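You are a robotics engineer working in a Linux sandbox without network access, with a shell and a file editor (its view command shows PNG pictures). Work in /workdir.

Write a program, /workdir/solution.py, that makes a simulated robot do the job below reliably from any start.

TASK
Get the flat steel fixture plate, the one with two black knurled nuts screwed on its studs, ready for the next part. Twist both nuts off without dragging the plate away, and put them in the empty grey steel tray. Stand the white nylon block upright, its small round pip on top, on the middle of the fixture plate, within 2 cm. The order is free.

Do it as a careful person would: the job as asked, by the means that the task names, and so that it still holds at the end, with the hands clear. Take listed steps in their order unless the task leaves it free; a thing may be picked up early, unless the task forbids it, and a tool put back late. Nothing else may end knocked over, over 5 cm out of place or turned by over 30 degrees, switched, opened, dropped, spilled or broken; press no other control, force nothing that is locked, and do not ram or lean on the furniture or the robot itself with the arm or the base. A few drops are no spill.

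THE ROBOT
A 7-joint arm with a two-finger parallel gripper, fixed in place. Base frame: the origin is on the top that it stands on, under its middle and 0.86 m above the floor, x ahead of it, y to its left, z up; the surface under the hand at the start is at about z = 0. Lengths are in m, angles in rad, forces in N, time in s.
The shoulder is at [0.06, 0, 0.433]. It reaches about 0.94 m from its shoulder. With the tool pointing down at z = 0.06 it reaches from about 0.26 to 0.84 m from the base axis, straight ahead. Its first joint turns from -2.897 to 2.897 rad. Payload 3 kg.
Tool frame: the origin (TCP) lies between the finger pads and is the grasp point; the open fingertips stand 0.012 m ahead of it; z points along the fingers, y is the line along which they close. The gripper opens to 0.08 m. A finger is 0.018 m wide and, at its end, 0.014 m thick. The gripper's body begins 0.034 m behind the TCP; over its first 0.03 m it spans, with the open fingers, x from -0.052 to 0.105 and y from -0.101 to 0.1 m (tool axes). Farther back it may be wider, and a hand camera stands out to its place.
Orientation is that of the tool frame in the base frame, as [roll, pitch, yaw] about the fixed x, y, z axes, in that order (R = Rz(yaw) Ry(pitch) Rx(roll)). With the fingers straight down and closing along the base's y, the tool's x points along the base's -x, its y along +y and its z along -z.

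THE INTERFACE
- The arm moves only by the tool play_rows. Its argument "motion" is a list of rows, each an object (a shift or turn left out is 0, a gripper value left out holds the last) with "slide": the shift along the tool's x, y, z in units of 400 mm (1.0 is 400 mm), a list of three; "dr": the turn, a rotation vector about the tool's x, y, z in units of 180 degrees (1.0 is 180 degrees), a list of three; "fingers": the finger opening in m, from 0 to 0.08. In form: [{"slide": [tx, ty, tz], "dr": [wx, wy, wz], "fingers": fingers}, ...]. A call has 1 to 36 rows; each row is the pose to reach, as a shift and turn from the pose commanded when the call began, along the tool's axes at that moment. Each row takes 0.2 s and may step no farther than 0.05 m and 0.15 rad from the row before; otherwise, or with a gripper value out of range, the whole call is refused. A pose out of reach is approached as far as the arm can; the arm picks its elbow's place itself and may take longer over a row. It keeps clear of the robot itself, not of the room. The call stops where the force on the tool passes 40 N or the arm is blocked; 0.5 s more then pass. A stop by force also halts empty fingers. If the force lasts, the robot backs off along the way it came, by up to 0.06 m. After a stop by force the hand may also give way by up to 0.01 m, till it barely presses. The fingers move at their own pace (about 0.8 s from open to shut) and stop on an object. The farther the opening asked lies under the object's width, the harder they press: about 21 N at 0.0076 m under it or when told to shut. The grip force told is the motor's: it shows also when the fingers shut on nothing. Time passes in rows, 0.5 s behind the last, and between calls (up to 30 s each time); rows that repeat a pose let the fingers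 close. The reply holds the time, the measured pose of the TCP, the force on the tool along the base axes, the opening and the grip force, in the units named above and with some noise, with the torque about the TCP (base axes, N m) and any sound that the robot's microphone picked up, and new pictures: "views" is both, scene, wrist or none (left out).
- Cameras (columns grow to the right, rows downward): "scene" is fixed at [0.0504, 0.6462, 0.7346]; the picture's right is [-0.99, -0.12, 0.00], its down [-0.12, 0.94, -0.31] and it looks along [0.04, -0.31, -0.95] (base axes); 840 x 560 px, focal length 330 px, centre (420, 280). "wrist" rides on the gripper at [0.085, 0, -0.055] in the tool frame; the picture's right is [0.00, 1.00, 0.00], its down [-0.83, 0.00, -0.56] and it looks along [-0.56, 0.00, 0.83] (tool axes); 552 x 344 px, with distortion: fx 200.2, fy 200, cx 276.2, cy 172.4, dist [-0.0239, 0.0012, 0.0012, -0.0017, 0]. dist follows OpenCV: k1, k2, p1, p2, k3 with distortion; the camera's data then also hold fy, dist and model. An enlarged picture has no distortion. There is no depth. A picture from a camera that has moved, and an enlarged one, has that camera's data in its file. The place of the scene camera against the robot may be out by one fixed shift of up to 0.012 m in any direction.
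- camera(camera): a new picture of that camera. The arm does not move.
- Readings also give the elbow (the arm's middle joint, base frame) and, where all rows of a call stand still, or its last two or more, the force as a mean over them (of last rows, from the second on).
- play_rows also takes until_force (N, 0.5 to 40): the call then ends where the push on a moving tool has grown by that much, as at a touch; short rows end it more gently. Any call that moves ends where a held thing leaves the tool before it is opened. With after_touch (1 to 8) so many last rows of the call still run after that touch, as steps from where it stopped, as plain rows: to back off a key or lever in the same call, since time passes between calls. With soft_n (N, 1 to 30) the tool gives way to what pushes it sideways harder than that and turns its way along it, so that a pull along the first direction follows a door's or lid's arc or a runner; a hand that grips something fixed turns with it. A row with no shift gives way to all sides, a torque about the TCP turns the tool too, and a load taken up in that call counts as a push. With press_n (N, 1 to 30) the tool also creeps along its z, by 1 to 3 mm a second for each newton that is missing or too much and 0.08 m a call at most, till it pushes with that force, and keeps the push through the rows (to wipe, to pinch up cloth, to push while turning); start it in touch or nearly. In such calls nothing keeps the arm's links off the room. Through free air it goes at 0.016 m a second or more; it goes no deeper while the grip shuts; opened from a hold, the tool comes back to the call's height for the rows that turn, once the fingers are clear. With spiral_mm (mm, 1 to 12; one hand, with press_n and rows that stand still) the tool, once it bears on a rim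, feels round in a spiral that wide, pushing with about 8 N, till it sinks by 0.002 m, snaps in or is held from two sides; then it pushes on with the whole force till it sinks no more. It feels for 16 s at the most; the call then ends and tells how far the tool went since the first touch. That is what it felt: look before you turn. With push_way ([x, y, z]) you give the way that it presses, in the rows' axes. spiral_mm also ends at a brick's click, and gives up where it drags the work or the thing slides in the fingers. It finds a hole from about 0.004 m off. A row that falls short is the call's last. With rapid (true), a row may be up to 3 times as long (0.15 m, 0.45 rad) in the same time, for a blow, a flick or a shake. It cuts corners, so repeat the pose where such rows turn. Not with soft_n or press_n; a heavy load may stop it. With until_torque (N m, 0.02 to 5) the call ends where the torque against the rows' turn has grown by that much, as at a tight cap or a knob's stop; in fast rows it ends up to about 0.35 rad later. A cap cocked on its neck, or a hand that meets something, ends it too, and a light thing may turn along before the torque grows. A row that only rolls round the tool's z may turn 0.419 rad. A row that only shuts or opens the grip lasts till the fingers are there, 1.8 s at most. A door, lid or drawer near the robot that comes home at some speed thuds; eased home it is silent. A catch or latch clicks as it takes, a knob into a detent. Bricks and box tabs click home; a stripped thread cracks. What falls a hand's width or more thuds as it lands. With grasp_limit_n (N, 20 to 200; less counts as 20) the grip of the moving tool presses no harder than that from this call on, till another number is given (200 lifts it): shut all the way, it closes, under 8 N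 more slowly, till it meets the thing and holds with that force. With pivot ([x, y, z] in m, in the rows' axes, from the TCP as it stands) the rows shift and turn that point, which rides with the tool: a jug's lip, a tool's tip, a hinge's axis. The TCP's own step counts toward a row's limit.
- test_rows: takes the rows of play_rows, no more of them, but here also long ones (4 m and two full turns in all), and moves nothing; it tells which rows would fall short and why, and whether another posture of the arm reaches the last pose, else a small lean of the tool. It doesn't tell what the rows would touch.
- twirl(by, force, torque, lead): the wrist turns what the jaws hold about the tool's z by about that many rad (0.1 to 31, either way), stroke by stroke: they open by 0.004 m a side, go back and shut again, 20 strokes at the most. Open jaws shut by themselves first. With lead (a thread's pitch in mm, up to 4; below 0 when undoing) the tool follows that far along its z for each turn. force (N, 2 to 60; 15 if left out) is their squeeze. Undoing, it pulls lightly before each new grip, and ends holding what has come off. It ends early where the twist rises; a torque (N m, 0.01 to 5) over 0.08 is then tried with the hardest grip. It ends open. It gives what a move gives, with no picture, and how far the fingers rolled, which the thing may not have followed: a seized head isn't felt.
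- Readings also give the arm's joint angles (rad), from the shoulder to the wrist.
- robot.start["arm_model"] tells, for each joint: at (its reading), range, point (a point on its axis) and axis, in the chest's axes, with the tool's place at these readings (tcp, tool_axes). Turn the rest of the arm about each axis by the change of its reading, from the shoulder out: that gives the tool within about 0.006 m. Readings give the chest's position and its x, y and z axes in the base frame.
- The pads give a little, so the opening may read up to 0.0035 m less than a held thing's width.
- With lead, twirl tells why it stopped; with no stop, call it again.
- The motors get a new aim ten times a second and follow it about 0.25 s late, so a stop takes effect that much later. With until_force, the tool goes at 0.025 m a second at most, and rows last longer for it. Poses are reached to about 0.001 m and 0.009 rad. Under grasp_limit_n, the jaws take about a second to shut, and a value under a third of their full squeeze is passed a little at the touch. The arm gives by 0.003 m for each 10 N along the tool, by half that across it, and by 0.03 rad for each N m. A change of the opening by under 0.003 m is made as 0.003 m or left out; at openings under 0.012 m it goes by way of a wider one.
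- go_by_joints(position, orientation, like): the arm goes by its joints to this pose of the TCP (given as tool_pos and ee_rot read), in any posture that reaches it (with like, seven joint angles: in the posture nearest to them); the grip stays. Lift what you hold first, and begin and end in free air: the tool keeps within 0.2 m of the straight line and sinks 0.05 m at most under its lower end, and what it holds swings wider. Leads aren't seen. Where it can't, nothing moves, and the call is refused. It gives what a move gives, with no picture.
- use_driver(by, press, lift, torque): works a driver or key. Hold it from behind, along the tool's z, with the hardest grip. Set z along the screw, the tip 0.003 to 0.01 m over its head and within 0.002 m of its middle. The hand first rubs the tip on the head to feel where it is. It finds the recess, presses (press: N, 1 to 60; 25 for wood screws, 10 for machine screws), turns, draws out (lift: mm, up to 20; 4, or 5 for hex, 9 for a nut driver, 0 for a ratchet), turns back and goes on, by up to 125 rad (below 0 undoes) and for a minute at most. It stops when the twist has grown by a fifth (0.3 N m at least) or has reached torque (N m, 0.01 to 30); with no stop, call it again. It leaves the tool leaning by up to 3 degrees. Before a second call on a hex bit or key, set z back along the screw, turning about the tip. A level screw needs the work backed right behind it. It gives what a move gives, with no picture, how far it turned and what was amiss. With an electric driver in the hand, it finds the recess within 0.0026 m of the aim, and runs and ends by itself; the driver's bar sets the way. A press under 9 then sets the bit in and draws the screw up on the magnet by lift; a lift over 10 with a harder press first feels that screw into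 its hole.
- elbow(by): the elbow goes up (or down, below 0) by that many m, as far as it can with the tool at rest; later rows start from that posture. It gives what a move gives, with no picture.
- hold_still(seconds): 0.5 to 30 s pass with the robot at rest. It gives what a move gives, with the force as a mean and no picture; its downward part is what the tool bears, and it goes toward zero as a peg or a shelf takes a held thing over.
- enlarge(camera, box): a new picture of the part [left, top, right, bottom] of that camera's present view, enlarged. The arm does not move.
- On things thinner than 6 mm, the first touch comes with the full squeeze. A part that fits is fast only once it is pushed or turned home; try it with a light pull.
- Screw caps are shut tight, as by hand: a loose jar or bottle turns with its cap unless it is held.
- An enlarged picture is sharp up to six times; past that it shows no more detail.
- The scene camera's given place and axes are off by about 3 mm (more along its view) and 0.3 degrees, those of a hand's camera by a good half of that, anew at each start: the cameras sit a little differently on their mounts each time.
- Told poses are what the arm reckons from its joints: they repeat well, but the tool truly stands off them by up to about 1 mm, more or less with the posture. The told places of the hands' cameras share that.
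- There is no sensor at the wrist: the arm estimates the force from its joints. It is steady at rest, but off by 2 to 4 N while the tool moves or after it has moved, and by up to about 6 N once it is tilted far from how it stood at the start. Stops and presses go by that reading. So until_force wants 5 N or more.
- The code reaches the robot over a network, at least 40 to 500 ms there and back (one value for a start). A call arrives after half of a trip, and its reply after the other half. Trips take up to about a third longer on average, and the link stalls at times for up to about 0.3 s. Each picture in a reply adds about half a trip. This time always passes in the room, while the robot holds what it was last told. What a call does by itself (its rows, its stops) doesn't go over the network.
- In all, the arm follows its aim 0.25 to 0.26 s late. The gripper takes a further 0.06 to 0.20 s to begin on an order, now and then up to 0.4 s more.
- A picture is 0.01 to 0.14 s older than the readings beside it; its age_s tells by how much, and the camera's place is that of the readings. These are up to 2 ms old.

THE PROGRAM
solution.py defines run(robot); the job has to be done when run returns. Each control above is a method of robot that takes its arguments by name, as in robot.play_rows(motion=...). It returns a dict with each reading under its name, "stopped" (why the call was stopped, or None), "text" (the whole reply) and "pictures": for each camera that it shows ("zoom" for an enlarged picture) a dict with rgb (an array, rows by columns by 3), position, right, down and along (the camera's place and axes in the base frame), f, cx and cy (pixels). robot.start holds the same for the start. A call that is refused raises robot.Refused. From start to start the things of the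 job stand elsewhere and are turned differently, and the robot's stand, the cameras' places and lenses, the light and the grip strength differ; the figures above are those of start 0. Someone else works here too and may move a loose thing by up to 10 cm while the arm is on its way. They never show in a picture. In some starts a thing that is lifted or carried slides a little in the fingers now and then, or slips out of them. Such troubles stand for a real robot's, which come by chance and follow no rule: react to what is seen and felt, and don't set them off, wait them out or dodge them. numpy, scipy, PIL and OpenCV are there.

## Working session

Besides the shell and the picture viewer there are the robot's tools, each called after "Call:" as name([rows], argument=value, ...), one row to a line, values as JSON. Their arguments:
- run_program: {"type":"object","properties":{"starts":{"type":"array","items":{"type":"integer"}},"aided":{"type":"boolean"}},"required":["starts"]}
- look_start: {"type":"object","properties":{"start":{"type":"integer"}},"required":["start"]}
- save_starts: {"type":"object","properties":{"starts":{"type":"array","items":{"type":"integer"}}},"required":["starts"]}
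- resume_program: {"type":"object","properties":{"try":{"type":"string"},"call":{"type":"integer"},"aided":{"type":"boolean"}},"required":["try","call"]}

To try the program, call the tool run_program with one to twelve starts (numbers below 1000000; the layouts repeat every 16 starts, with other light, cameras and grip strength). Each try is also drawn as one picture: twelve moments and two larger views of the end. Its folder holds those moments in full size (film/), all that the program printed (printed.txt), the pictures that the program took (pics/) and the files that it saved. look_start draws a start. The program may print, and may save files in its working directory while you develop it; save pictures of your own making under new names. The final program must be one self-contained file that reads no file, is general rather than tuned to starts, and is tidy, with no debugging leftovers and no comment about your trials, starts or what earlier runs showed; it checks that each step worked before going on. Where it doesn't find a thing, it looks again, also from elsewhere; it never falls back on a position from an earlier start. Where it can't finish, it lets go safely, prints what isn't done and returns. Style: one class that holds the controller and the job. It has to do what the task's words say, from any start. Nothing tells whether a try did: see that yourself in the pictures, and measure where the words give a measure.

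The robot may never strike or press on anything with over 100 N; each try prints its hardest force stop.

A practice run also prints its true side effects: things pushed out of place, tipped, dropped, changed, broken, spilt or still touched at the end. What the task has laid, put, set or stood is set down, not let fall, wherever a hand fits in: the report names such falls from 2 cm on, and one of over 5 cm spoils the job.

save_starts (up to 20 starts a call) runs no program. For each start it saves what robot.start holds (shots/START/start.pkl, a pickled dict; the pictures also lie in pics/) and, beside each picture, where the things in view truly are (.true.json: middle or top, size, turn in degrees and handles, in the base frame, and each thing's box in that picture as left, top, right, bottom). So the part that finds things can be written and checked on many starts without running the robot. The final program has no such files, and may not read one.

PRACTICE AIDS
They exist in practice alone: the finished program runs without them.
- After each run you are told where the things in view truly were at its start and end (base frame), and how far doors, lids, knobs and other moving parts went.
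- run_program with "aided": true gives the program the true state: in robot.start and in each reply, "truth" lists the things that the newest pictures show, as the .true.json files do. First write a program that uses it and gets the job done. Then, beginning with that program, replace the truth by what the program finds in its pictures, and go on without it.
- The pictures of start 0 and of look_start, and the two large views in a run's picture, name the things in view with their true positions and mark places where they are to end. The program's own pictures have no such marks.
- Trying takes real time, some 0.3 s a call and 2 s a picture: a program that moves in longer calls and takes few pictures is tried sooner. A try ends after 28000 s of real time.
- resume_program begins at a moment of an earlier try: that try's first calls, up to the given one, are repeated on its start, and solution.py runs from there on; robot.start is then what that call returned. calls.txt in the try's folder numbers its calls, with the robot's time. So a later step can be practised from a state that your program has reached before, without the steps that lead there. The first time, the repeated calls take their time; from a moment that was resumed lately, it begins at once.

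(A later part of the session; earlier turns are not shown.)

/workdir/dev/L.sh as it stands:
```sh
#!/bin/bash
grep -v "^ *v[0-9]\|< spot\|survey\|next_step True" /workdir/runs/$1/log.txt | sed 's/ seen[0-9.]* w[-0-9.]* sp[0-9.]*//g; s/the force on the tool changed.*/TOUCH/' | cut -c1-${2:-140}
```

Call:
run_program(starts=[167,288,290,292,293,294,297,298,299,301,302,305])

```text
start 167: the program ran to its end; ended at 566 s after 246 calls; force stops 0; side effects: none; picture: runs/020_start167/film.png
truly, at the start (base frame, m): fixture plate middle [0.438, 0.438, 0.023], turned 45.0 degrees; arbor tray top [0.615, 0.615, 0.004], turned 45.0 degrees; nylon blank middle [0.49, 0.718, 0.022], turned 45.0 degrees; press lever middle [0.005, 0.493, 0.326], turned to 0.0 degrees (shut 0.0, open 150.0); press ram middle [0.021, 0.403, 0.243], slid to 0.0 (shut 0.0, open 0.06); rear bush middle [0.127, 0.509, 0.027], slid to 0.0 (shut 0.0, open 0.016); steel link middle [0.139, 0.52, 0.011], turned 45.0 degrees; end mill middle [0.014, 0.75, 0.055], turned 45.0 degrees; collet middle [0.156, 0.672, 0.024], turned 45.0 degrees; measuring jug middle [-0.109, 0.725, 0.073], turned -45.0 degrees; collet middle [0.129, 0.716, 0.024], turned 85.0 degrees; end mill middle [0.046, 0.781, 0.057], turned 45.0 degrees; front bush middle [0.191, 0.445, 0.027], slid to 0.0 (shut 0.0, open 0.016); steel link middle [0.202, 0.457, 0.011], turned 45.0 degrees; end mill middle [0.078, 0.813, 0.059], turned 45.0 degrees; collet tray middle [0.17, 0.721, 0.01], turned 45.0 degrees
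truly, at the end (base frame, m): fixture plate middle [0.438, 0.436, 0.023], turned 45.0 degrees; arbor tray top [0.615, 0.615, 0.004], turned 45.0 degrees; nylon blank middle [0.438, 0.436, 0.042], turned -135.0 degrees; nylon pip middle [0.438, 0.436, 0.064], slid to 0.0 (shut 0.0, open 0.005); front bush middle [0.191, 0.445, 0.027], slid to 0.0 (shut 0.0, open 0.016); steel link middle [0.202, 0.457, 0.011], turned 45.0 degrees; knurled nut middle [0.567, 0.566, 0.014], turned -162.0 degrees; knurled nut middle [0.598, 0.599, 0.014], turned -158.0 degrees; collet nut middle [0.354, 0.749, 0.083], turned 45.0 degrees; rear bush middle [0.127, 0.509, 0.027], slid to 0.0 (shut 0.0, open 0.016); steel link middle [0.139, 0.52, 0.011], turned 45.0 degrees; arbor tray middle [0.615, 0.615, 0.02], turned 45.0 degrees; collet chuck middle [0.354, 0.749, 0.042], turned 45.0 degrees; middle bench drawer middle [0.474, 0.516, -0.15], slid to 0.0 (shut 0.0, open 0.36); collet middle [0.156, 0.672, 0.024], turned 45.0 degrees; press ram middle [0.021, 0.403, 0.243], slid to 0.0 (shut 0.0, open 0.06)
truly, parts that move: press lever turns from 0 (shut) to 150 (open) degrees: 0 at the start, 0 to 0 on the way, 0 at the end; press ram slides from 0 (shut) to 60 (open) mm: 0 at the start, 0 to 0 on the way, 0 at the end; rear bush slides from 0 (shut) to 16 (open) mm: 0 at the start, 0 to 0 on the way, 0 at the end; front bush slides from 0 (shut) to 16 (open) mm: 0 at the start, 0 to 0 on the way, 0 at the end; middle bench drawer slides from 0 (shut) to 360 (open) mm: 0 at the start, 0 to 0 on the way, 0 at the end; nylon pip slides from 0 (shut) to 5 (open) mm: -0 at the start, -0 to -0 on the way, 0 at the end; aluminium pip slides from 0 (shut) to 5 (open) mm: -0 at the start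, -0 to -0 on the way, -0 at the end; brass pip slides from 0 (shut) to 5 (open) mm: 0 at the start, 0 to 0 on the way, 0 at the end
Done: both nuts lie in the tray and the block stands on the middle of the plate.

start 288: the program ran to its end; ended at 607 s after 271 calls; force stops 0; side effects: none; picture: runs/020_start288/film.png
truly, at the start (base frame, m): fixture plate middle [0.403, 0.403, 0.023], turned 45.0 degrees; arbor tray top [0.58, 0.58, 0.004], turned 45.0 degrees; nylon blank middle [0.387, 0.699, 0.022], turned 45.0 degrees; press lever middle [-0.031, 0.458, 0.326], turned to 0.0 degrees (shut 0.0, open 150.0); end mill middle [-0.021, 0.714, 0.055], turned 45.0 degrees; end mill middle [0.011, 0.746, 0.057], turned 45.0 degrees; measuring jug middle [-0.145, 0.689, 0.073], turned -45.0 degrees; end mill middle [0.043, 0.778, 0.059], turned 45.0 degrees; press ram middle [-0.014, 0.368, 0.243], slid to 0.0 (shut 0.0, open 0.06); end mill middle [0.074, 0.81, 0.061], turned 45.0 degrees; collet middle [0.093, 0.68, 0.024], turned 85.0 degrees; collet middle [0.12, 0.636, 0.024], turned 45.0 degrees; end mill stand middle [0.059, 0.794, 0.02], turned 45.0 degrees; end mill middle [0.106, 0.841, 0.063], turned 45.0 degrees; collet middle [0.147, 0.733, 0.024], turned 105.0 degrees; collet tray middle [0.134, 0.686, 0.01], turned 45.0 degrees
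truly, at the end (base frame, m): fixture plate middle [0.401, 0.399, 0.023], turned 45.0 degrees; arbor tray top [0.58, 0.58, 0.004], turned 45.0 degrees; nylon blank middle [0.399, 0.398, 0.042], turned 135.0 degrees; nylon pip middle [0.399, 0.398, 0.064], slid to 0.0 (shut 0.0, open 0.005); front bush middle [0.156, 0.41, 0.027], slid to 0.0 (shut 0.0, open 0.016); steel link middle [0.167, 0.421, 0.011], turned 45.0 degrees; knurled nut middle [0.53, 0.529, 0.014], turned -160.0 degrees; knurled nut middle [0.566, 0.555, 0.014], turned -161.0 degrees; rear bush middle [0.092, 0.474, 0.027], slid to 0.0 (shut 0.0, open 0.016); steel link middle [0.103, 0.485, 0.011], turned 45.0 degrees; arbor tray middle [0.58, 0.58, 0.02], turned 45.0 degrees; collet middle [0.12, 0.636, 0.024], turned 45.0 degrees; middle bench drawer middle [0.438, 0.481, -0.15], slid to 0.0 (shut 0.0, open 0.36); press ram middle [-0.014, 0.368, 0.243], slid to 0.0 (shut 0.0, open 0.06); collet tray middle [0.134, 0.686, 0.01], turned 45.0 degrees; press lever middle [-0.031, 0.458, 0.326], turned to 0.0 degrees (shut 0.0, open 150.0)
truly, parts that move: press lever turns from 0 (shut) to 150 (open) degrees: 0 at the start, 0 to 0 on the way, 0 at the end; press ram slides from 0 (shut) to 60 (open) mm: 0 at the start, 0 to 0 on the way, 0 at the end; dial gauge slides from -20 (shut) to 50 (open) mm: -0 at the start, -0 to -0 on the way, -0 at the end; front bush slides from 0 (shut) to 16 (open) mm: 0 at the start, 0 to 0 on the way, 0 at the end; middle bench drawer slides from 0 (shut) to 360 (open) mm: 0 at the start, 0 to 0 on the way, 0 at the end; rear bush slides from 0 (shut) to 16 (open) mm: 0 at the start, 0 to 0 on the way, 0 at the end; aluminium pip slides from 0 (shut) to 5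 (open) mm: -0 at the start, -0 to -0 on the way, -0 at the end; nylon pip slides from 0 (shut) to 5 (open) mm: -0 at the start, -0 to -0 on the way, 0 at the end
Done: both nuts lie in the tray and the block stands on the middle of the plate.

start 290: the program ran to its end; ended at 556 s after 251 calls; force stops 0; side effects: none; picture: runs/020_start290/film.png
truly, at the start (base frame, m): fixture plate middle [0.403, 0.403, 0.023], turned 45.0 degrees; arbor tray top [0.58, 0.58, 0.004], turned 45.0 degrees; nylon blank middle [0.363, 0.496, 0.022], turned 45.0 degrees; press lever middle [-0.031, 0.458, 0.326], turned to 0.0 degrees (shut 0.0, open 150.0); press ram middle [-0.014, 0.368, 0.243], slid to 0.0 (shut 0.0, open 0.06); nylon pip middle [0.363, 0.496, 0.044], slid to -0.0 (shut 0.0, open 0.005); front bush middle [0.156, 0.41, 0.027], slid to 0.0 (shut 0.0, open 0.016); steel link middle [0.167, 0.421, 0.011], turned 45.0 degrees; knurled nut middle [0.375, 0.375, 0.038], turned 45.0 degrees; rear bush middle [0.092, 0.474, 0.027], slid to 0.0 (shut 0.0, open 0.016); steel link middle [0.103, 0.485, 0.011], turned 45.0 degrees; knurled nut middle [0.431, 0.431, 0.038], turned 45.0 degrees; collet nut middle [0.318, 0.714, 0.083], turned 45.0 degrees; collet middle [0.12, 0.636, 0.024], turned 45.0 degrees; collet middle [0.318, 0.714, 0.072], turned 65.0 degrees; collet chuck middle [0.318, 0.714, 0.042], turned 45.0 degrees
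truly, at the end (base frame, m): fixture plate middle [0.402, 0.4, 0.023], turned 45.0 degrees; arbor tray top [0.58, 0.58, 0.004], turned 45.0 degrees; nylon blank middle [0.401, 0.4, 0.042], turned 135.0 degrees; nylon pip middle [0.401, 0.4, 0.064], slid to 0.0 (shut 0.0, open 0.005); front bush middle [0.156, 0.41, 0.027], slid to 0.0 (shut 0.0, open 0.016); steel link middle [0.167, 0.421, 0.011], turned 45.0 degrees; knurled nut middle [0.528, 0.528, 0.014], turned 121.0 degrees; knurled nut middle [0.56, 0.561, 0.014], turned -180.0 degrees; collet nut middle [0.318, 0.714, 0.083], turned 45.0 degrees; rear bush middle [0.092, 0.474, 0.027], slid to 0.0 (shut 0.0, open 0.016); collet middle [0.318, 0.714, 0.072], turned 65.0 degrees; steel link middle [0.103, 0.485, 0.011], turned 45.0 degrees; arbor tray middle [0.58, 0.58, 0.02], turned 45.0 degrees; collet middle [0.12, 0.636, 0.024], turned 45.0 degrees; press ram middle [-0.014, 0.368, 0.243], slid to 0.0 (shut 0.0, open 0.06); collet tray middle [0.134, 0.686, 0.01], turned 45.0 degrees
truly, parts that move: press lever turns from 0 (shut) to 150 (open) degrees: 0 at the start, 0 to 0 on the way, 0 at the end; press ram slides from 0 (shut) to 60 (open) mm: 0 at the start, 0 to 0 on the way, 0 at the end; nylon pip slides from 0 (shut) to 5 (open) mm: -0 at the start, -0 to -0 on the way, 0 at the end; front bush slides from 0 (shut) to 16 (open) mm: 0 at the start, 0 to 0 on the way, 0 at the end; rear bush slides from 0 (shut) to 16 (open) mm: 0 at the start, 0 to 0 on the way, 0 at the end; aluminium pip slides from 0 (shut) to 5 (open) mm: -0 at the start, -0 to -0 on the way, -0 at the end; brass pip slides from 0 (shut) to 5 (open) mm: 0 at the start, 0 to 0 on the way, 0 at the end
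Done: both nuts lie in the tray and the block stands on the middle of the plate.

start 292: the program ran to its end; ended at 499 s after 235 calls; force stops 0; side effects: none; picture: runs/020_start292/film.png
truly, at the start (base frame, m): fixture plate middle [0.474, 0.474, 0.023], turned 45.0 degrees; arbor tray top [0.651, 0.65, 0.004], turned 45.0 degrees; nylon blank middle [0.281, 0.678, 0.022], turned 45.0 degrees; knurled nut middle [0.446, 0.445, 0.038], turned 45.0 degrees; knurled nut middle [0.502, 0.502, 0.038], turned 45.0 degrees; front bush middle [0.226, 0.481, 0.027], slid to 0.0 (shut 0.0, open 0.016); steel link middle [0.238, 0.492, 0.011], turned 45.0 degrees; press ram middle [0.057, 0.438, 0.243], slid to 0.0 (shut 0.0, open 0.06)
truly, at the end (base frame, m): fixture plate middle [0.472, 0.472, 0.023], turned 46.0 degrees; arbor tray top [0.651, 0.651, 0.004], turned 45.0 degrees; nylon blank middle [0.472, 0.471, 0.042], turned -45.0 degrees; nylon pip middle [0.472, 0.471, 0.064], slid to 0.0 (shut 0.0, open 0.005); front bush middle [0.226, 0.481, 0.027], slid to 0.0 (shut 0.0, open 0.016); steel link middle [0.238, 0.492, 0.011], turned 45.0 degrees; knurled nut middle [0.602, 0.599, 0.014], turned -159.0 degrees; knurled nut middle [0.626, 0.639, 0.014], turned -148.0 degrees; collet nut middle [0.389, 0.785, 0.083], turned 45.0 degrees; rear bush middle [0.163, 0.544, 0.027], slid to 0.0 (shut 0.0, open 0.016); steel link middle [0.174, 0.556, 0.011], turned 45.0 degrees; arbor tray middle [0.651, 0.651, 0.02], turned 45.0 degrees; collet chuck middle [0.389, 0.785, 0.042], turned 45.0 degrees; collet middle [0.191, 0.707, 0.024], turned 45.0 degrees; middle bench drawer middle [0.509, 0.552, -0.15], slid to 0.0 (shut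 0.0, open 0.36); press ram middle [0.057, 0.438, 0.243], slid to 0.0 (shut 0.0, open 0.06)
truly, parts that move: front bush slides from 0 (shut) to 16 (open) mm: 0 at the start, 0 to 0 on the way, 0 at the end; press ram slides from 0 (shut) to 60 (open) mm: 0 at the start, 0 to 0 on the way, 0 at the end; middle bench drawer slides from 0 (shut) to 360 (open) mm: 0 at the start, 0 to 0 on the way, 0 at the end; rear bush slides from 0 (shut) to 16 (open) mm: 0 at the start, 0 to 0 on the way, 0 at the end; aluminium pip slides from 0 (shut) to 5 (open) mm: -0 at the start, -0 to -0 on the way, -0 at the end; nylon pip slides from 0 (shut) to 5 (open) mm: -0 at the start, -0 to -0 on the way, 0 at the end; press lever turns from 0 (shut) to 150 (open) degrees: 0 at the start, 0 to 0 on the way, 0 at the end; brass pip slides from 0 (shut) to 5 (open) mm: 0 at the start, 0 to 0 on the way, 0 at the end
Done: both nuts lie in the tray and the block stands on the middle of the plate.

start 293: the program ran to its end; ended at 629 s after 280 calls; force stops 0; side effects: none; picture: runs/020_start293/film.png
truly, at the start (base frame, m): fixture plate middle [0.438, 0.438, 0.023], turned 45.0 degrees; arbor tray top [0.615, 0.615, 0.004], turned 45.0 degrees; nylon blank middle [0.441, 0.722, 0.022], turned 45.0 degrees; press lever middle [0.005, 0.493, 0.326], turned to 0.0 degrees (shut 0.0, open 150.0); press ram middle [0.021, 0.403, 0.243], slid to 0.0 (shut 0.0, open 0.06); rear bush middle [0.127, 0.509, 0.027], slid to 0.0 (shut 0.0, open 0.016); steel link middle [0.139, 0.52, 0.011], turned 45.0 degrees; front bush middle [0.191, 0.445, 0.027], slid to 0.0 (shut 0.0, open 0.016); steel link middle [0.202, 0.457, 0.011], turned 45.0 degrees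; collet middle [0.156, 0.672, 0.024], turned 45.0 degrees; collet middle [0.129, 0.716, 0.024], turned 85.0 degrees; end mill middle [0.014, 0.75, 0.055], turned 45.0 degrees; measuring jug middle [-0.109, 0.725, 0.073], turned -45.0 degrees; end mill middle [0.046, 0.781, 0.057], turned 45.0 degrees; collet tray middle [0.17, 0.721, 0.01], turned 45.0 degrees; end mill middle [0.078, 0.813, 0.059], turned 45.0 degrees
truly, at the end (base frame, m): fixture plate middle [0.438, 0.438, 0.023], turned 45.0 degrees; arbor tray top [0.615, 0.615, 0.004], turned 45.0 degrees; nylon blank middle [0.44, 0.438, 0.042], turned 136.0 degrees; nylon pip middle [0.44, 0.438, 0.064], slid to 0.0 (shut 0.0, open 0.005); front bush middle [0.191, 0.445, 0.027], slid to 0.0 (shut 0.0, open 0.016); steel link middle [0.202, 0.457, 0.011], turned 45.0 degrees; knurled nut middle [0.564, 0.565, 0.014], turned -165.0 degrees; knurled nut middle [0.603, 0.58, 0.014], turned 153.0 degrees; rear bush middle [0.127, 0.509, 0.027], slid to 0.0 (shut 0.0, open 0.016); steel link middle [0.139, 0.52, 0.011], turned 45.0 degrees; arbor tray middle [0.615, 0.615, 0.02], turned 45.0 degrees; collet middle [0.156, 0.672, 0.024], turned 45.0 degrees; middle bench drawer middle [0.474, 0.516, -0.15], slid to 0.0 (shut 0.0, open 0.36); press ram middle [0.021, 0.403, 0.243], slid to 0.0 (shut 0.0, open 0.06); collet tray middle [0.17, 0.721, 0.01], turned 45.0 degrees; collet middle [0.129, 0.716, 0.024], turned 85.0 degrees
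truly, parts that move: press lever turns from 0 (shut) to 150 (open) degrees: 0 at the start, 0 to 0 on the way, 0 at the end; press ram slides from 0 (shut) to 60 (open) mm: 0 at the start, 0 to 0 on the way, 0 at the end; rear bush slides from 0 (shut) to 16 (open) mm: 0 at the start, 0 to 0 on the way, 0 at the end; front bush slides from 0 (shut) to 16 (open) mm: 0 at the start, 0 to 0 on the way, 0 at the end; middle bench drawer slides from 0 (shut) to 360 (open) mm: 0 at the start, 0 to 0 on the way, 0 at the end; nylon pip slides from 0 (shut) to 5 (open) mm: -0 at the start, -0 to -0 on the way, 0 at the end; aluminium pip slides from 0 (shut) to 5 (open) mm: -0 at the start, -0 to -0 on the way, -0 at the end; brass pip slides from 0 (shut) to 5 (open) mm: 0 at the start, 0 to 0 on the way, 0 at the end
Setback: the nylon block is no longer where it was.
Done: both nuts lie in the tray and the block stands on the middle of the plate.

start 294: the program ran to its end; ended at 587 s after 278 calls; force stops 0; side effects: none; picture: runs/020_start294/film.png
truly, at the start (base frame, m): fixture plate middle [0.438, 0.438, 0.023], turned 45.0 degrees; arbor tray top [0.615, 0.615, 0.004], turned 45.0 degrees; nylon blank middle [0.245, 0.587, 0.022], turned 45.0 degrees; knurled nut middle [0.41, 0.41, 0.038], turned 45.0 degrees; knurled nut middle [0.467, 0.467, 0.038], turned 45.0 degrees
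truly, at the end (base frame, m): fixture plate middle [0.437, 0.436, 0.023], turned 46.0 degrees; arbor tray top [0.615, 0.615, 0.004], turned 45.0 degrees; nylon blank middle [0.436, 0.436, 0.042], turned 45.0 degrees; nylon pip middle [0.436, 0.436, 0.064], slid to 0.0 (shut 0.0, open 0.005); front bush middle [0.191, 0.445, 0.027], slid to 0.0 (shut 0.0, open 0.016); steel link middle [0.202, 0.457, 0.011], turned 45.0 degrees; knurled nut middle [0.565, 0.564, 0.014], turned -162.0 degrees; knurled nut middle [0.588, 0.597, 0.014], turned -162.0 degrees; collet nut middle [0.354, 0.749, 0.083], turned 45.0 degrees; steel link middle [0.139, 0.52, 0.011], turned 45.0 degrees; arbor tray middle [0.615, 0.615, 0.02], turned 45.0 degrees; collet chuck middle [0.354, 0.749, 0.042], turned 45.0 degrees; middle bench drawer middle [0.474, 0.516, -0.15], slid to 0.0 (shut 0.0, open 0.36); collet tray middle [0.17, 0.721, 0.01], turned 45.0 degrees; aluminium blank middle [0.576, 0.781, 0.022], turned 45.0 degrees; parallel bar middle [0.251, 0.817, 0.004], turned 135.0 degrees
truly, parts that move: front bush slides from 0 (shut) to 16 (open) mm: 0 at the start, 0 to 0 on the way, 0 at the end; middle bench drawer slides from 0 (shut) to 360 (open) mm: 0 at the start, 0 to 0 on the way, 0 at the end; nylon pip slides from 0 (shut) to 5 (open) mm: -0 at the start, -0 to -0 on the way, 0 at the end; aluminium pip slides from 0 (shut) to 5 (open) mm: -0 at the start, -0 to -0 on the way, -0 at the end; brass pip slides from 0 (shut) to 5 (open) mm: 0 at the start, 0 to 0 on the way, 0 at the end; left bench drawer slides from 0 (shut) to 360 (open) mm: 0 at the start, 0 to 0 on the way, 0 at the end; right bench drawer slides from 0 (shut) to 360 (open) mm: 0 at the start,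 0 to 0 on the way, 0 at the end; rear bush slides from 0 (shut) to 16 (open) mm: 0 at the start, 0 to 0 on the way, 0 at the end
Setback: the nylon block is no longer where it was.
Done: both nuts lie in the tray and the block stands on the middle of the plate.

start 297: the program ran to its end; ended at 513 s after 248 calls; force stops 0; side effects: none; picture: runs/020_start297/film.png
truly, at the start (base frame, m): fixture plate middle [0.403, 0.403, 0.023], turned 45.0 degrees; arbor tray top [0.58, 0.58, 0.004], turned 45.0 degrees; nylon blank middle [0.531, 0.404, 0.022], turned 45.0 degrees; press lever middle [-0.031, 0.458, 0.326], turned to 0.0 degrees (shut 0.0, open 150.0); press ram middle [-0.014, 0.368, 0.243], slid to 0.0 (shut 0.0, open 0.06); rear bush middle [0.092, 0.474, 0.027], slid to 0.0 (shut 0.0, open 0.016); front bush middle [0.156, 0.41, 0.027], slid to 0.0 (shut 0.0, open 0.016); steel link middle [0.103, 0.485, 0.011], turned 45.0 degrees; steel link middle [0.167, 0.421, 0.011], turned 45.0 degrees; collet middle [0.12, 0.636, 0.024], turned 45.0 degrees; collet middle [0.093, 0.68, 0.024], turned 85.0 degrees; end mill middle [-0.021, 0.714, 0.055], turned 45.0 degrees; dull burr middle [-0.078, 0.233, 0.006], slid to 0.0 (shut 0.0, open 0.003); collet tray middle [0.134, 0.686, 0.01], turned 45.0 degrees; bright burr middle [-0.036, 0.19, 0.006], slid to -0.0 (shut 0.0, open 0.003); end mill middle [0.011, 0.746, 0.057], turned 45.0 degrees
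truly, at the end (base frame, m): fixture plate middle [0.402, 0.402, 0.023], turned 45.0 degrees; arbor tray top [0.58, 0.58, 0.004], turned 45.0 degrees; nylon blank middle [0.402, 0.402, 0.042], turned 135.0 degrees; nylon pip middle [0.402, 0.402, 0.064], slid to 0.0 (shut 0.0, open 0.005); front bush middle [0.156, 0.41, 0.027], slid to 0.0 (shut 0.0, open 0.016); steel link middle [0.167, 0.421, 0.011], turned 45.0 degrees; knurled nut middle [0.53, 0.527, 0.014], turned 172.0 degrees; knurled nut middle [0.56, 0.558, 0.014], turned 115.0 degrees; collet nut middle [0.318, 0.714, 0.083], turned 45.0 degrees; collet middle [0.318, 0.714, 0.072], turned 65.0 degrees; rear bush middle [0.092, 0.474, 0.027], slid to 0.0 (shut 0.0, open 0.016); steel link middle [0.103, 0.485, 0.011], turned 45.0 degrees; arbor tray middle [0.58, 0.58, 0.02], turned 45.0 degrees; collet middle [0.12, 0.636, 0.024], turned 45.0 degrees; press ram middle [-0.014, 0.368, 0.243], slid to 0.0 (shut 0.0, open 0.06); collet tray middle [0.134, 0.686, 0.01], turned 45.0 degrees
truly, parts that move: press lever turns from 0 (shut) to 150 (open) degrees: 0 at the start, 0 to 0 on the way, 0 at the end; press ram slides from 0 (shut) to 60 (open) mm: 0 at the start, 0 to 0 on the way, 0 at the end; rear bush slides from 0 (shut) to 16 (open) mm: 0 at the start, 0 to 0 on the way, 0 at the end; front bush slides from 0 (shut) to 16 (open) mm: 0 at the start, 0 to 0 on the way, 0 at the end; dull burr slides from 0 (shut) to 3 (open) mm: 0 at the start, 0 to 0 on the way, 0 at the end; bright burr slides from 0 (shut) to 3 (open) mm: -0 at the start, -0 to -0 on the way, -0 at the end; nylon pip slides from 0 (shut) to 5 (open) mm: -0 at the start, -0 to -0 on the way, 0 at the end; aluminium pip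 slides from 0 (shut) to 5 (open) mm: -0 at the start, -0 to -0 on the way, -0 at the end
Done: both nuts lie in the tray and the block stands on the middle of the plate.

start 298: the program ran to its end; ended at 495 s after 238 calls; force stops 0; side effects: none; picture: runs/020_start298/film.png
truly, at the start (base frame, m): fixture plate middle [0.474, 0.474, 0.023], turned 45.0 degrees; arbor tray top [0.651, 0.651, 0.004], turned 45.0 degrees; nylon blank middle [0.328, 0.597, 0.022], turned 45.0 degrees; knurled nut middle [0.445, 0.445, 0.038], turned 45.0 degrees; press ram middle [0.057, 0.438, 0.243], slid to 0.0 (shut 0.0, open 0.06); front bush middle [0.226, 0.481, 0.027], slid to 0.0 (shut 0.0, open 0.016); knurled nut middle [0.502, 0.502, 0.038], turned 45.0 degrees; nylon pip middle [0.328, 0.597, 0.044], slid to -0.0 (shut 0.0, open 0.005); steel link middle [0.238, 0.492, 0.011], turned 45.0 degrees; press lever middle [0.04, 0.529, 0.326], turned to 0.0 degrees (shut 0.0, open 150.0); rear bush middle [0.163, 0.544, 0.027], slid to 0.0 (shut 0.0, open 0.016); steel link middle [0.174, 0.556, 0.011], turned 45.0 degrees; collet nut middle [0.389, 0.785, 0.083], turned 45.0 degrees; collet middle [0.389, 0.785, 0.072], turned 65.0 degrees
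truly, at the end (base frame, m): fixture plate middle [0.472, 0.472, 0.023], turned 46.0 degrees; arbor tray top [0.651, 0.651, 0.004], turned 45.0 degrees; nylon blank middle [0.473, 0.474, 0.042], turned 46.0 degrees; nylon pip middle [0.473, 0.474, 0.064], slid to 0.0 (shut 0.0, open 0.005); front bush middle [0.226, 0.481, 0.027], slid to 0.0 (shut 0.0, open 0.016); steel link middle [0.238, 0.492, 0.011], turned 45.0 degrees; knurled nut middle [0.601, 0.602, 0.014], turned -159.0 degrees; knurled nut middle [0.641, 0.621, 0.014], turned -157.0 degrees; collet nut middle [0.389, 0.785, 0.083], turned 45.0 degrees; collet middle [0.389, 0.785, 0.072], turned 65.0 degrees; rear bush middle [0.163, 0.544, 0.027], slid to 0.0 (shut 0.0, open 0.016); steel link middle [0.174, 0.556, 0.011], turned 45.0 degrees; arbor tray middle [0.651, 0.651, 0.02], turned 45.0 degrees; collet chuck middle [0.389, 0.785, 0.042], turned 45.0 degrees; press ram middle [0.057, 0.438, 0.243], slid to 0.0 (shut 0.0, open 0.06); aluminium pip middle [0.612, 0.817, 0.044], slid to -0.0 (shut 0.0, open 0.005)
truly, parts that move: press ram slides from 0 (shut) to 60 (open) mm: 0 at the start, 0 to 0 on the way, 0 at the end; front bush slides from 0 (shut) to 16 (open) mm: 0 at the start, 0 to 0 on the way, 0 at the end; nylon pip slides from 0 (shut) to 5 (open) mm: -0 at the start, -0 to -0 on the way, 0 at the end; press lever turns from 0 (shut) to 150 (open) degrees: 0 at the start, 0 to 0 on the way, 0 at the end; rear bush slides from 0 (shut) to 16 (open) mm: 0 at the start, 0 to 0 on the way, 0 at the end; aluminium pip slides from 0 (shut) to 5 (open) mm: -0 at the start, -0 to -0 on the way, -0 at the end; brass pip slides from 0 (shut) to 5 (open) mm: 0 at the start, 0 to 0 on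 the way, 0 at the end
Done: both nuts lie in the tray and the block stands on the middle of the plate.

start 299: the program ran to its end; ended at 574 s after 250 calls; force stops 0; side effects: none; picture: runs/020_start299/film.png
truly, at the start (base frame, m): fixture plate middle [0.438, 0.438, 0.023], turned 45.0 degrees; arbor tray top [0.615, 0.615, 0.004], turned 45.0 degrees; nylon blank middle [0.203, 0.59, 0.022], turned 45.0 degrees; press lever middle [0.005, 0.493, 0.326], turned to 0.0 degrees (shut 0.0, open 150.0); press ram middle [0.021, 0.403, 0.243], slid to 0.0 (shut 0.0, open 0.06); rear bush middle [0.127, 0.509, 0.027], slid to 0.0 (shut 0.0, open 0.016); steel link middle [0.139, 0.52, 0.011], turned 45.0 degrees; nylon pip middle [0.203, 0.59, 0.044], slid to -0.0 (shut 0.0, open 0.005); end mill middle [0.014, 0.75, 0.055], turned 45.0 degrees; collet middle [0.156, 0.672, 0.024], turned 45.0 degrees; front bush middle [0.191, 0.445, 0.027], slid to 0.0 (shut 0.0, open 0.016); collet middle [0.129, 0.716, 0.024], turned 85.0 degrees; measuring jug middle [-0.109, 0.725, 0.073], turned -45.0 degrees; steel link middle [0.202, 0.457, 0.011], turned 45.0 degrees; end mill middle [0.046, 0.781, 0.057], turned 45.0 degrees; end mill middle [0.078, 0.813, 0.059], turned 45.0 degrees
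truly, at the end (base frame, m): fixture plate middle [0.439, 0.437, 0.023], turned 46.0 degrees; nylon blank middle [0.434, 0.441, 0.042], turned 17.0 degrees; nylon pip middle [0.434, 0.441, 0.064], slid to 0.0 (shut 0.0, open 0.005); knurled nut middle [0.565, 0.563, 0.014], turned -162.0 degrees; knurled nut middle [0.596, 0.598, 0.014], turned -103.0 degrees; arbor tray middle [0.615, 0.615, 0.02], turned 45.0 degrees; collet nut middle [0.354, 0.749, 0.083], turned 45.0 degrees; front bush middle [0.191, 0.445, 0.027], slid to 0.0 (shut 0.0, open 0.016); steel link middle [0.202, 0.457, 0.011], turned 45.0 degrees; collet chuck middle [0.354, 0.749, 0.042], turned 45.0 degrees; rear bush middle [0.127, 0.509, 0.027], slid to 0.0 (shut 0.0, open 0.016); steel link middle [0.139, 0.52, 0.011], turned 45.0 degrees; collet middle [0.156, 0.672, 0.024], turned 45.0 degrees; collet tray middle [0.17, 0.721, 0.01], turned 45.0 degrees
truly, parts that move: press lever turns from 0 (shut) to 150 (open) degrees: 0 at the start, 0 to 0 on the way, 0 at the end; press ram slides from 0 (shut) to 60 (open) mm: 0 at the start, 0 to 0 on the way, 0 at the end; rear bush slides from 0 (shut) to 16 (open) mm: 0 at the start, 0 to 0 on the way, 0 at the end; nylon pip slides from 0 (shut) to 5 (open) mm: -0 at the start, -0 to -0 on the way, 0 at the end; front bush slides from 0 (shut) to 16 (open) mm: 0 at the start, 0 to 0 on the way, 0 at the end; aluminium pip slides from 0 (shut) to 5 (open) mm: -0 at the start, -0 to -0 on the way, -0 at the end; brass pip slides from 0 (shut) to 5 (open) mm: 0 at the start, 0 to 0 on the way, 0 at the end
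Setback: the nylon block slipped out of the fingers.
Done: both nuts lie in the tray and the block stands on the middle of the plate.

start 301: the program ran to its end; ended at 496 s after 238 calls; force stops 0; side effects: none; picture: runs/020_start301/film.png
truly, at the start (base frame, m): fixture plate middle [0.438, 0.438, 0.023], turned 45.0 degrees; arbor tray top [0.615, 0.615, 0.004], turned 45.0 degrees; nylon blank middle [0.335, 0.603, 0.022], turned 45.0 degrees; knurled nut middle [0.41, 0.41, 0.038], turned 45.0 degrees; knurled nut middle [0.467, 0.467, 0.038], turned 45.0 degrees
truly, at the end (base frame, m): fixture plate middle [0.439, 0.438, 0.023], turned 45.0 degrees; arbor tray top [0.615, 0.615, 0.004], turned 45.0 degrees; nylon blank middle [0.439, 0.436, 0.042], turned 45.0 degrees; nylon pip middle [0.439, 0.436, 0.064], slid to 0.0 (shut 0.0, open 0.005); front bush middle [0.191, 0.445, 0.027], slid to 0.0 (shut 0.0, open 0.016); steel link middle [0.202, 0.457, 0.011], turned 45.0 degrees; knurled nut middle [0.563, 0.564, 0.014], turned -165.0 degrees; knurled nut middle [0.595, 0.595, 0.014], turned 164.0 degrees; rear bush middle [0.127, 0.509, 0.027], slid to 0.0 (shut 0.0, open 0.016); steel link middle [0.139, 0.52, 0.011], turned 45.0 degrees; arbor tray middle [0.615, 0.615, 0.02], turned 45.0 degrees; press ram middle [0.021, 0.403, 0.243], slid to 0.0 (shut 0.0, open 0.06); aluminium pip middle [0.576, 0.781, 0.044], slid to -0.0 (shut 0.0, open 0.005); press lever middle [0.005, 0.493, 0.326], turned to 0.0 degrees (shut 0.0, open 150.0); aluminium blank middle [0.576, 0.781, 0.022], turned 45.0 degrees
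truly, parts that move: front bush slides from 0 (shut) to 16 (open) mm: 0 at the start, 0 to 0 on the way, 0 at the end; press ram slides from 0 (shut) to 60 (open) mm: 0 at the start, 0 to 0 on the way, 0 at the end; nylon pip slides from 0 (shut) to 5 (open) mm: -0 at the start, -0 to -0 on the way, 0 at the end; middle bench drawer slides from 0 (shut) to 360 (open) mm: 0 at the start, 0 to 0 on the way, 0 at the end; rear bush slides from 0 (shut) to 16 (open) mm: 0 at the start, 0 to 0 on the way, 0 at the end; aluminium pip slides from 0 (shut) to 5 (open) mm: -0 at the start, -0 to -0 on the way, -0 at the end; press lever turns from 0 (shut) to 150 (open) degrees: 0 at the start, 0 to 0 on the way, 0 at the end; brass pip slides from 0 (shut) to 5 (open) mm: 0 at the start, 0 to 0 on the way, 0 at the end
Done: both nuts lie in the tray and the block stands on the middle of the plate.

start 302: the program ran to its end; ended at 503 s after 240 calls; force stops 0; side effects: none; picture: runs/020_start302/film.png
truly, at the start (base frame, m): fixture plate middle [0.403, 0.403, 0.023], turned 45.0 degrees; arbor tray top [0.58, 0.58, 0.004], turned 45.0 degrees; nylon blank middle [0.309, 0.562, 0.022], turned 45.0 degrees; knurled nut middle [0.375, 0.375, 0.038], turned 45.0 degrees; knurled nut middle [0.431, 0.431, 0.038], turned 45.0 degrees
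truly, at the end (base frame, m): fixture plate middle [0.402, 0.402, 0.023], turned 45.0 degrees; arbor tray top [0.58, 0.58, 0.004], turned 45.0 degrees; nylon blank middle [0.402, 0.402, 0.042], turned 45.0 degrees; nylon pip middle [0.402, 0.402, 0.064], slid to 0.0 (shut 0.0, open 0.005); front bush middle [0.156, 0.41, 0.027], slid to 0.0 (shut 0.0, open 0.016); steel link middle [0.167, 0.421, 0.011], turned 45.0 degrees; knurled nut middle [0.53, 0.528, 0.014], turned -161.0 degrees; knurled nut middle [0.551, 0.563, 0.014], turned -165.0 degrees; collet nut middle [0.318, 0.714, 0.083], turned 45.0 degrees; rear bush middle [0.092, 0.474, 0.027], slid to 0.0 (shut 0.0, open 0.016); steel link middle [0.103, 0.485, 0.011], turned 45.0 degrees; arbor tray middle [0.58, 0.58, 0.02], turned 45.0 degrees; collet chuck middle [0.318, 0.714, 0.042], turned 45.0 degrees; collet middle [0.12, 0.636, 0.024], turned 45.0 degrees; middle bench drawer middle [0.438, 0.481, -0.15], slid to 0.0 (shut 0.0, open 0.36); collet tray middle [0.134, 0.686, 0.01], turned 45.0 degrees
truly, parts that move: front bush slides from 0 (shut) to 16 (open) mm: 0 at the start, 0 to 0 on the way, 0 at the end; middle bench drawer slides from 0 (shut) to 360 (open) mm: 0 at the start, 0 to 0 on the way, 0 at the end; rear bush slides from 0 (shut) to 16 (open) mm: 0 at the start, 0 to 0 on the way, 0 at the end; nylon pip slides from 0 (shut) to 5 (open) mm: -0 at the start, -0 to -0 on the way, 0 at the end; aluminium pip slides from 0 (shut) to 5 (open) mm: -0 at the start, -0 to -0 on the way, -0 at the end; brass pip slides from 0 (shut) to 5 (open) mm: 0 at the start, 0 to 0 on the way, 0 at the end; left bench drawer slides from 0 (shut) to 360 (open) mm: 0 at the start, 0 to 0 on the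 way, 0 at the end; right bench drawer slides from 0 (shut) to 360 (open) mm: 0 at the start, 0 to 0 on the way, 0 at the end
Done: both nuts lie in the tray and the block stands on the middle of the plate.

start 305: the program ran to its end; ended at 520 s after 245 calls; force stops 0; side effects: none; picture: runs/020_start305/film.png
truly, at the start (base frame, m): fixture plate middle [0.438, 0.438, 0.023], turned 45.0 degrees; arbor tray top [0.615, 0.615, 0.004], turned 45.0 degrees; nylon blank middle [0.263, 0.58, 0.022], turned 45.0 degrees; knurled nut middle [0.41, 0.41, 0.038], turned 45.0 degrees; knurled nut middle [0.467, 0.467, 0.038], turned 45.0 degrees; front bush middle [0.191, 0.445, 0.027], slid to 0.0 (shut 0.0, open 0.016); steel link middle [0.202, 0.457, 0.011], turned 45.0 degrees; nylon pip middle [0.263, 0.58, 0.044], slid to -0.0 (shut 0.0, open 0.005); press ram middle [0.021, 0.403, 0.243], slid to 0.0 (shut 0.0, open 0.06); rear bush middle [0.127, 0.509, 0.027], slid to 0.0 (shut 0.0, open 0.016); steel link middle [0.139, 0.52, 0.011], turned 45.0 degrees; arbor tray middle [0.615, 0.615, 0.02], turned 45.0 degrees
truly, at the end (base frame, m): fixture plate middle [0.438, 0.438, 0.023], turned 46.0 degrees; arbor tray top [0.615, 0.615, 0.004], turned 45.0 degrees; nylon blank middle [0.438, 0.438, 0.042], turned 46.0 degrees; nylon pip middle [0.438, 0.438, 0.064], slid to 0.0 (shut 0.0, open 0.005); front bush middle [0.191, 0.445, 0.027], slid to 0.0 (shut 0.0, open 0.016); steel link middle [0.202, 0.457, 0.011], turned 45.0 degrees; knurled nut middle [0.565, 0.563, 0.014], turned -164.0 degrees; knurled nut middle [0.603, 0.593, 0.014], turned -113.0 degrees; collet nut middle [0.354, 0.75, 0.083], turned 45.0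 degrees; collet middle [0.354, 0.75, 0.072], turned 65.0 degrees; rear bush middle [0.127, 0.509, 0.027], slid to 0.0 (shut 0.0, open 0.016); steel link middle [0.139, 0.52, 0.011], turned 45.0 degrees; arbor tray middle [0.615, 0.615, 0.02], turned 45.0 degrees; collet chuck middle [0.354, 0.75, 0.042], turned 45.0 degrees; press ram middle [0.021, 0.403, 0.243], slid to 0.0 (shut 0.0, open 0.06); collet tray middle [0.17, 0.721, 0.01], turned 45.0 degrees
truly, parts that move: front bush slides from 0 (shut) to 16 (open) mm: 0 at the start, 0 to 0 on the way, 0 at the end; nylon pip slides from 0 (shut) to 5 (open) mm: -0 at the start, -0 to -0 on the way, 0 at the end; press ram slides from 0 (shut) to 60 (open) mm: 0 at the start, 0 to 0 on the way, 0 at the end; rear bush slides from 0 (shut) to 16 (open) mm: 0 at the start, 0 to 0 on the way, 0 at the end; aluminium pip slides from 0 (shut) to 5 (open) mm: -0 at the start, -0 to -0 on the way, -0 at the end; brass pip slides from 0 (shut) to 5 (open) mm: 0 at the start, 0 to 0 on the way, 0 at the end
Done: both nuts lie in the tray and the block stands on the middle of the plate.
```

```bash
cd /workdir/dev; for s in 293 294 299; do echo == $s; ./L.sh 020_start$s 150 | grep -v "roll\|> take \[NUT" | tail -42; done; grep -c "lifts_free False" ../runs/020_*/log.txt
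```

```text
== 293
  > find [[rec; rec; rec]; [0.4382, 0.4381, 0.0, 0.794]] t 436.6
  < find BLOCK[0.4395, 0.7234, 0.0, 0.798] s0.72/0.57
 < look_at_block BLOCK[0.4397, 0.7221, 0.0, 0.798] s0.82/0.70
 > pick_up [BLOCK[0.4397, 0.7221, 0.0, 0.798] s0.82/0.70] t 454.9
  > scan [BLOCK[0.4397, 0.7221, 0.0, 0.798] s0.82/0.70] t 454.9
  < scan BLOCK[0.4399, 0.7221, 0.0, 0.798]
  < choose [[0.4399, 0.7221, 0.024, -1.1728, 0.7]; 0.0800]
  < still_there None
 ! pick_up RuntimeError('the nylon block is no longer where it was')
! take_next RuntimeError('the nylon block is no longer where it was')
> get_clear [] t 483.0
> take_next [] t 487.5
  < look_again [TRAY[0.6147, 0.6157, 0.0, 0.7859] s0.45/0.32; rec]
 < nuts_in_tray [NUT[0.6021, 0.5806, 0.004, 0.5236] s0.59/0.30; NUT[0.5629, 0.5649, 0.004, 0.5236] s0.47/0.05]
  < look_again [PLATE[0.4377, 0.4385, 0.0, 0.794] s0.53/0.46; rec]
 < nuts_on_studs []
 > look_at_block [] t 515.7
  > find [[rec; rec; rec]; [0.4377, 0.4385, 0.0, 0.794]] t 515.7
  < find BLOCK[0.4427, 0.6609, 0.0, 3.9909] s0.70/0.46
 < look_at_block BLOCK[0.4433, 0.6603, 0.0, 3.9909] s0.79/0.65
 > pick_up [BLOCK[0.4433, 0.6603, 0.0, 3.9909] s0.79/0.65] t 534.3
  > scan [BLOCK[0.4433, 0.6603, 0.0, 3.9909] s0.79/0.65] t 534.3
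  < scan BLOCK[0.4433, 0.6607, 0.0, 3.9909]
  < choose [[0.4433, 0.6607, 0.024, 2.4201, 0.0]; 0.0740]
  < still_there BLOCK[0.4431, 0.6602, 0.0, 3.9909] s0.73/0.56
  > take [BLOCK[0.4431, 0.6602, 0.0, 3.9909]] t 567.0
  < lifts_free True
> stand_block [] t 571.5
 > carry [[0.438, 0.438, 0.0435, 3.9355, 0.003]] t 571.5
 < still_there PLATE[0.4381, 0.4384, 0.0, 0.794] s0.60/0.49
 > set_down [[0.438, 0.438, 0.0435, 3.9355, 0.003]] t 576.1
    STOP 582.2 [0.4388, 0.4387, 0.0437, 3.9416, 0.004] w 0.05 F [-1.8, -2.2, -0.7] stopped in row 25: TOUCH
 < set_down True
> take_next [] t 585.7
  < look_again [TRAY[0.6147, 0.6157, 0.0, 0.7859] s0.45/0.32; rec]
 < nuts_in_tray [NUT[0.602, 0.5807, 0.004, 2.0944] s0.58/0.26; NUT[0.563, 0.5647, 0.004, 0.5236] s0.48/0.10]
  < look_again [PLATE[0.438, 0.4382, 0.0, 0.794] s0.53/0.36; rec]
 < nuts_on_studs []
 > look_at_block [] t 614.0
 < look_at_block BLOCK[0.4394, 0.438, 0.02, 2.3648] s0.55/0.32
> get_clear [] t 626.7
camera_error [0.001, -0.0009, 0.0] cpu 40 clock 628.4
== 294
  > find [[rec; rec; rec]; [0.4365, 0.4345, 0.0, 0.7976]] t 410.6
  < find BLOCK[0.2428, 0.5859, 0.0, 3.9276] s0.66/0.46
 < look_at_block BLOCK[0.2447, 0.5861, 0.0, 3.9276] s0.79/0.66
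 > pick_up [BLOCK[0.2447, 0.5861, 0.0, 3.9276] s0.79/0.66] t 427.3
  > scan [BLOCK[0.2447, 0.5861, 0.0, 3.9276] s0.79/0.66] t 427.3
  < scan BLOCK[0.2444, 0.5859, 0.0, 3.9276]
  < choose [[0.2444, 0.5859, 0.024, 3.9276, 0.0]; 0.0540]
  < still_there None
 ! pick_up RuntimeError('the nylon block is no longer where it was')
! take_next RuntimeError('the nylon block is no longer where it was')
> get_clear [] t 454.1
> take_next [] t 459.4
  < look_again [TRAY[0.6144, 0.6143, 0.0, 0.7904] s0.42/0.28; rec]
 < nuts_in_tray [NUT[0.5872, 0.5964, 0.004, 0.0] s0.56/0.20; NUT[0.5643, 0.5628, 0.004, 0.0] s0.44/0.02]
  < look_again [PLATE[0.4365, 0.4347, 0.0, 0.7976] s0.56/0.46; rec]
 < nuts_on_studs []
 > look_at_block [] t 486.2
  > find [[rec; rec; rec]; [0.4365, 0.4347, 0.0, 0.7976]] t 486.2
  < find BLOCK[0.325, 0.5407, 0.0, 0.8826] s0.67/0.53
 < look_at_block BLOCK[0.3262, 0.5411, 0.0, 0.8826] s0.76/0.61
 > pick_up [BLOCK[0.3262, 0.5411, 0.0, 0.8826] s0.76/0.61] t 505.1
  > scan [BLOCK[0.3262, 0.5411, 0.0, 0.8826] s0.76/0.61] t 505.1
  < scan BLOCK[0.326, 0.5411, 0.0, 0.8826]
  < choose [[0.326, 0.5411, 0.024, 0.8826, 0.0]; 0.0540]
  < still_there BLOCK[0.3263, 0.5411, 0.0, 0.8826] s0.75/0.67
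  > take [BLOCK[0.3263, 0.5411, 0.0, 0.8826]] t 533.9
  < lifts_free True
> stand_block [] t 537.8
 > carry [[0.4357, 0.4349, 0.0439, 0.7976, 0.005]] t 537.8
 < still_there PLATE[0.4362, 0.4351, 0.0, 0.7976] s0.60/0.47
 > set_down [[0.4357, 0.4349, 0.0439, 0.7976, 0.005]] t 540.8
    STOP 546.7 [0.4366, 0.4354, 0.0441, 0.7956, 0.002] w 0.0299 F [0.8, 0.3, 1.0] stopped in row 25: TOUCH
 < set_down True
> take_next [] t 550.1
  < look_again [TRAY[0.6151, 0.6143, 0.0, 0.7904] s0.43/0.31; rec]
 < nuts_in_tray [NUT[0.5874, 0.5963, 0.004, 1.0472] s0.55/0.20; NUT[0.5644, 0.5627, 0.004, 0.5236] s0.45/0.03]
  < look_again [PLATE[0.4365, 0.4345, 0.0, 0.7976] s0.56/0.46; rec]
 < nuts_on_studs []
 > look_at_block [] t 572.4
 < look_at_block BLOCK[0.4361, 0.4353, 0.02, 0.7976] s0.55/0.30
> get_clear [] t 585.0
camera_error [-0.0013, 0.0003, 0.0014] cpu 38 clock 586.6
== 299
> store_nut [] t 413.6
 < choose [[0.596, 0.5949, 0.0217, 3.9321, 0.3]; 0.0374]
 > carry [[0.596, 0.5949, 0.0217, 3.9321, 0.3]] t 413.6
 < still_there TRAY[0.6152, 0.6143, 0.0, 0.7905] s0.55/0.47
 > set_down [[0.596, 0.5949, 0.0217, 3.9321, 0.3]] t 420.4
    STOP 428.6 [0.5967, 0.5958, 0.0222, 3.9291, 0.298] w 0.0274 F [-0.5, 0.3, 1.8] stopped in row 35: TOUCH
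 < set_down True
> take_next [] t 432.3
  < look_again [TRAY[0.6157, 0.6144, 0.0, 0.7905] s0.44/0.30; rec]
 < nuts_in_tray [NUT[0.5968, 0.5966, 0.004, 0.5236] s0.54/0.18; NUT[0.5654, 0.5624, 0.004, 0.0] s0.48/0.06]
  < look_again [PLATE[0.4397, 0.4364, 0.0, 0.809] s0.57/0.46; rec]
 < nuts_on_studs []
 > look_at_block [] t 461.3
  > find [[rec; rec; rec]; [0.4397, 0.4364, 0.0, 0.809]] t 461.3
  < find BLOCK[0.2025, 0.5877, 0.0, 0.7797] s0.72/0.49
 < look_at_block BLOCK[0.2039, 0.5901, 0.0, 0.7797] s0.82/0.71
 > pick_up [BLOCK[0.2039, 0.5901, 0.0, 0.7797] s0.82/0.71] t 479.6
  > scan [BLOCK[0.2039, 0.5901, 0.0, 0.7797] s0.82/0.71] t 479.6
  < scan BLOCK[0.2039, 0.5905, 0.0, 0.7797]
  < choose [[0.2039, 0.5905, 0.024, 0.7797, 0.0]; 0.0540]
  < still_there BLOCK[0.2035, 0.5907, 0.0, 0.7982] s0.78/0.68
  > take [BLOCK[0.2035, 0.5907, 0.0, 0.7982]] t 510.5
  < lifts_free True
> stand_block [] t 514.9
 > carry [[0.4401, 0.4361, 0.0442, 0.809, -0.002]] t 514.9
 < still_there PLATE[0.4392, 0.4363, 0.0, 0.809] s0.60/0.48
 > set_down [[0.4401, 0.4361, 0.0442, 0.809, -0.002]] t 518.9
    STOP 520.5 [0.4401, 0.4361, 0.0823, 0.8116, -0.002] w 0.0 F [-1.0, -1.4, -0.4] stopped in row 4: the held thing left the tool; the commanded pose 
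 ! set_down RuntimeError('the nylon block slipped out of the fingers')
! stand_block RuntimeError('the nylon block slipped out of the fingers')
> get_clear [] t 521.6
> take_next [] t 527.0
  < look_again [TRAY[0.6157, 0.6147, 0.0, 0.7905] s0.45/0.32; rec]
 < nuts_in_tray [NUT[0.5969, 0.5966, 0.004, 0.0] s0.54/0.18; NUT[0.5656, 0.5621, 0.004, 0.0] s0.48/0.08]
  < look_again [PLATE[0.4397, 0.4362, 0.0, 0.809] s0.54/0.36; rec]
 < nuts_on_studs []
 > look_at_block [] t 550.9
  > find [[rec; rec; rec]; [0.4397, 0.4362, 0.0, 0.809]] t 550.9
  < find BLOCK[0.4342, 0.4392, 0.02, 3.4635] s0.40/0.15
 < look_at_block BLOCK[0.4342, 0.4403, 0.02, 3.4635] s0.60/0.39
> get_clear [] t 572.0
camera_error [-0.0012, 0.0003, 0.0005] cpu 31 clock 573.9
../runs/020_start167/log.txt:0
../runs/020_start288/log.txt:0
../runs/020_start290/log.txt:0
../runs/020_start292/log.txt:0
../runs/020_start293/log.txt:0
../runs/020_start294/log.txt:0
../runs/020_start297/log.txt:0
../runs/020_start298/log.txt:0
../runs/020_start299/log.txt:0
../runs/020_start301/log.txt:0
../runs/020_start302/log.txt:0
../runs/020_start305/log.txt:0
```

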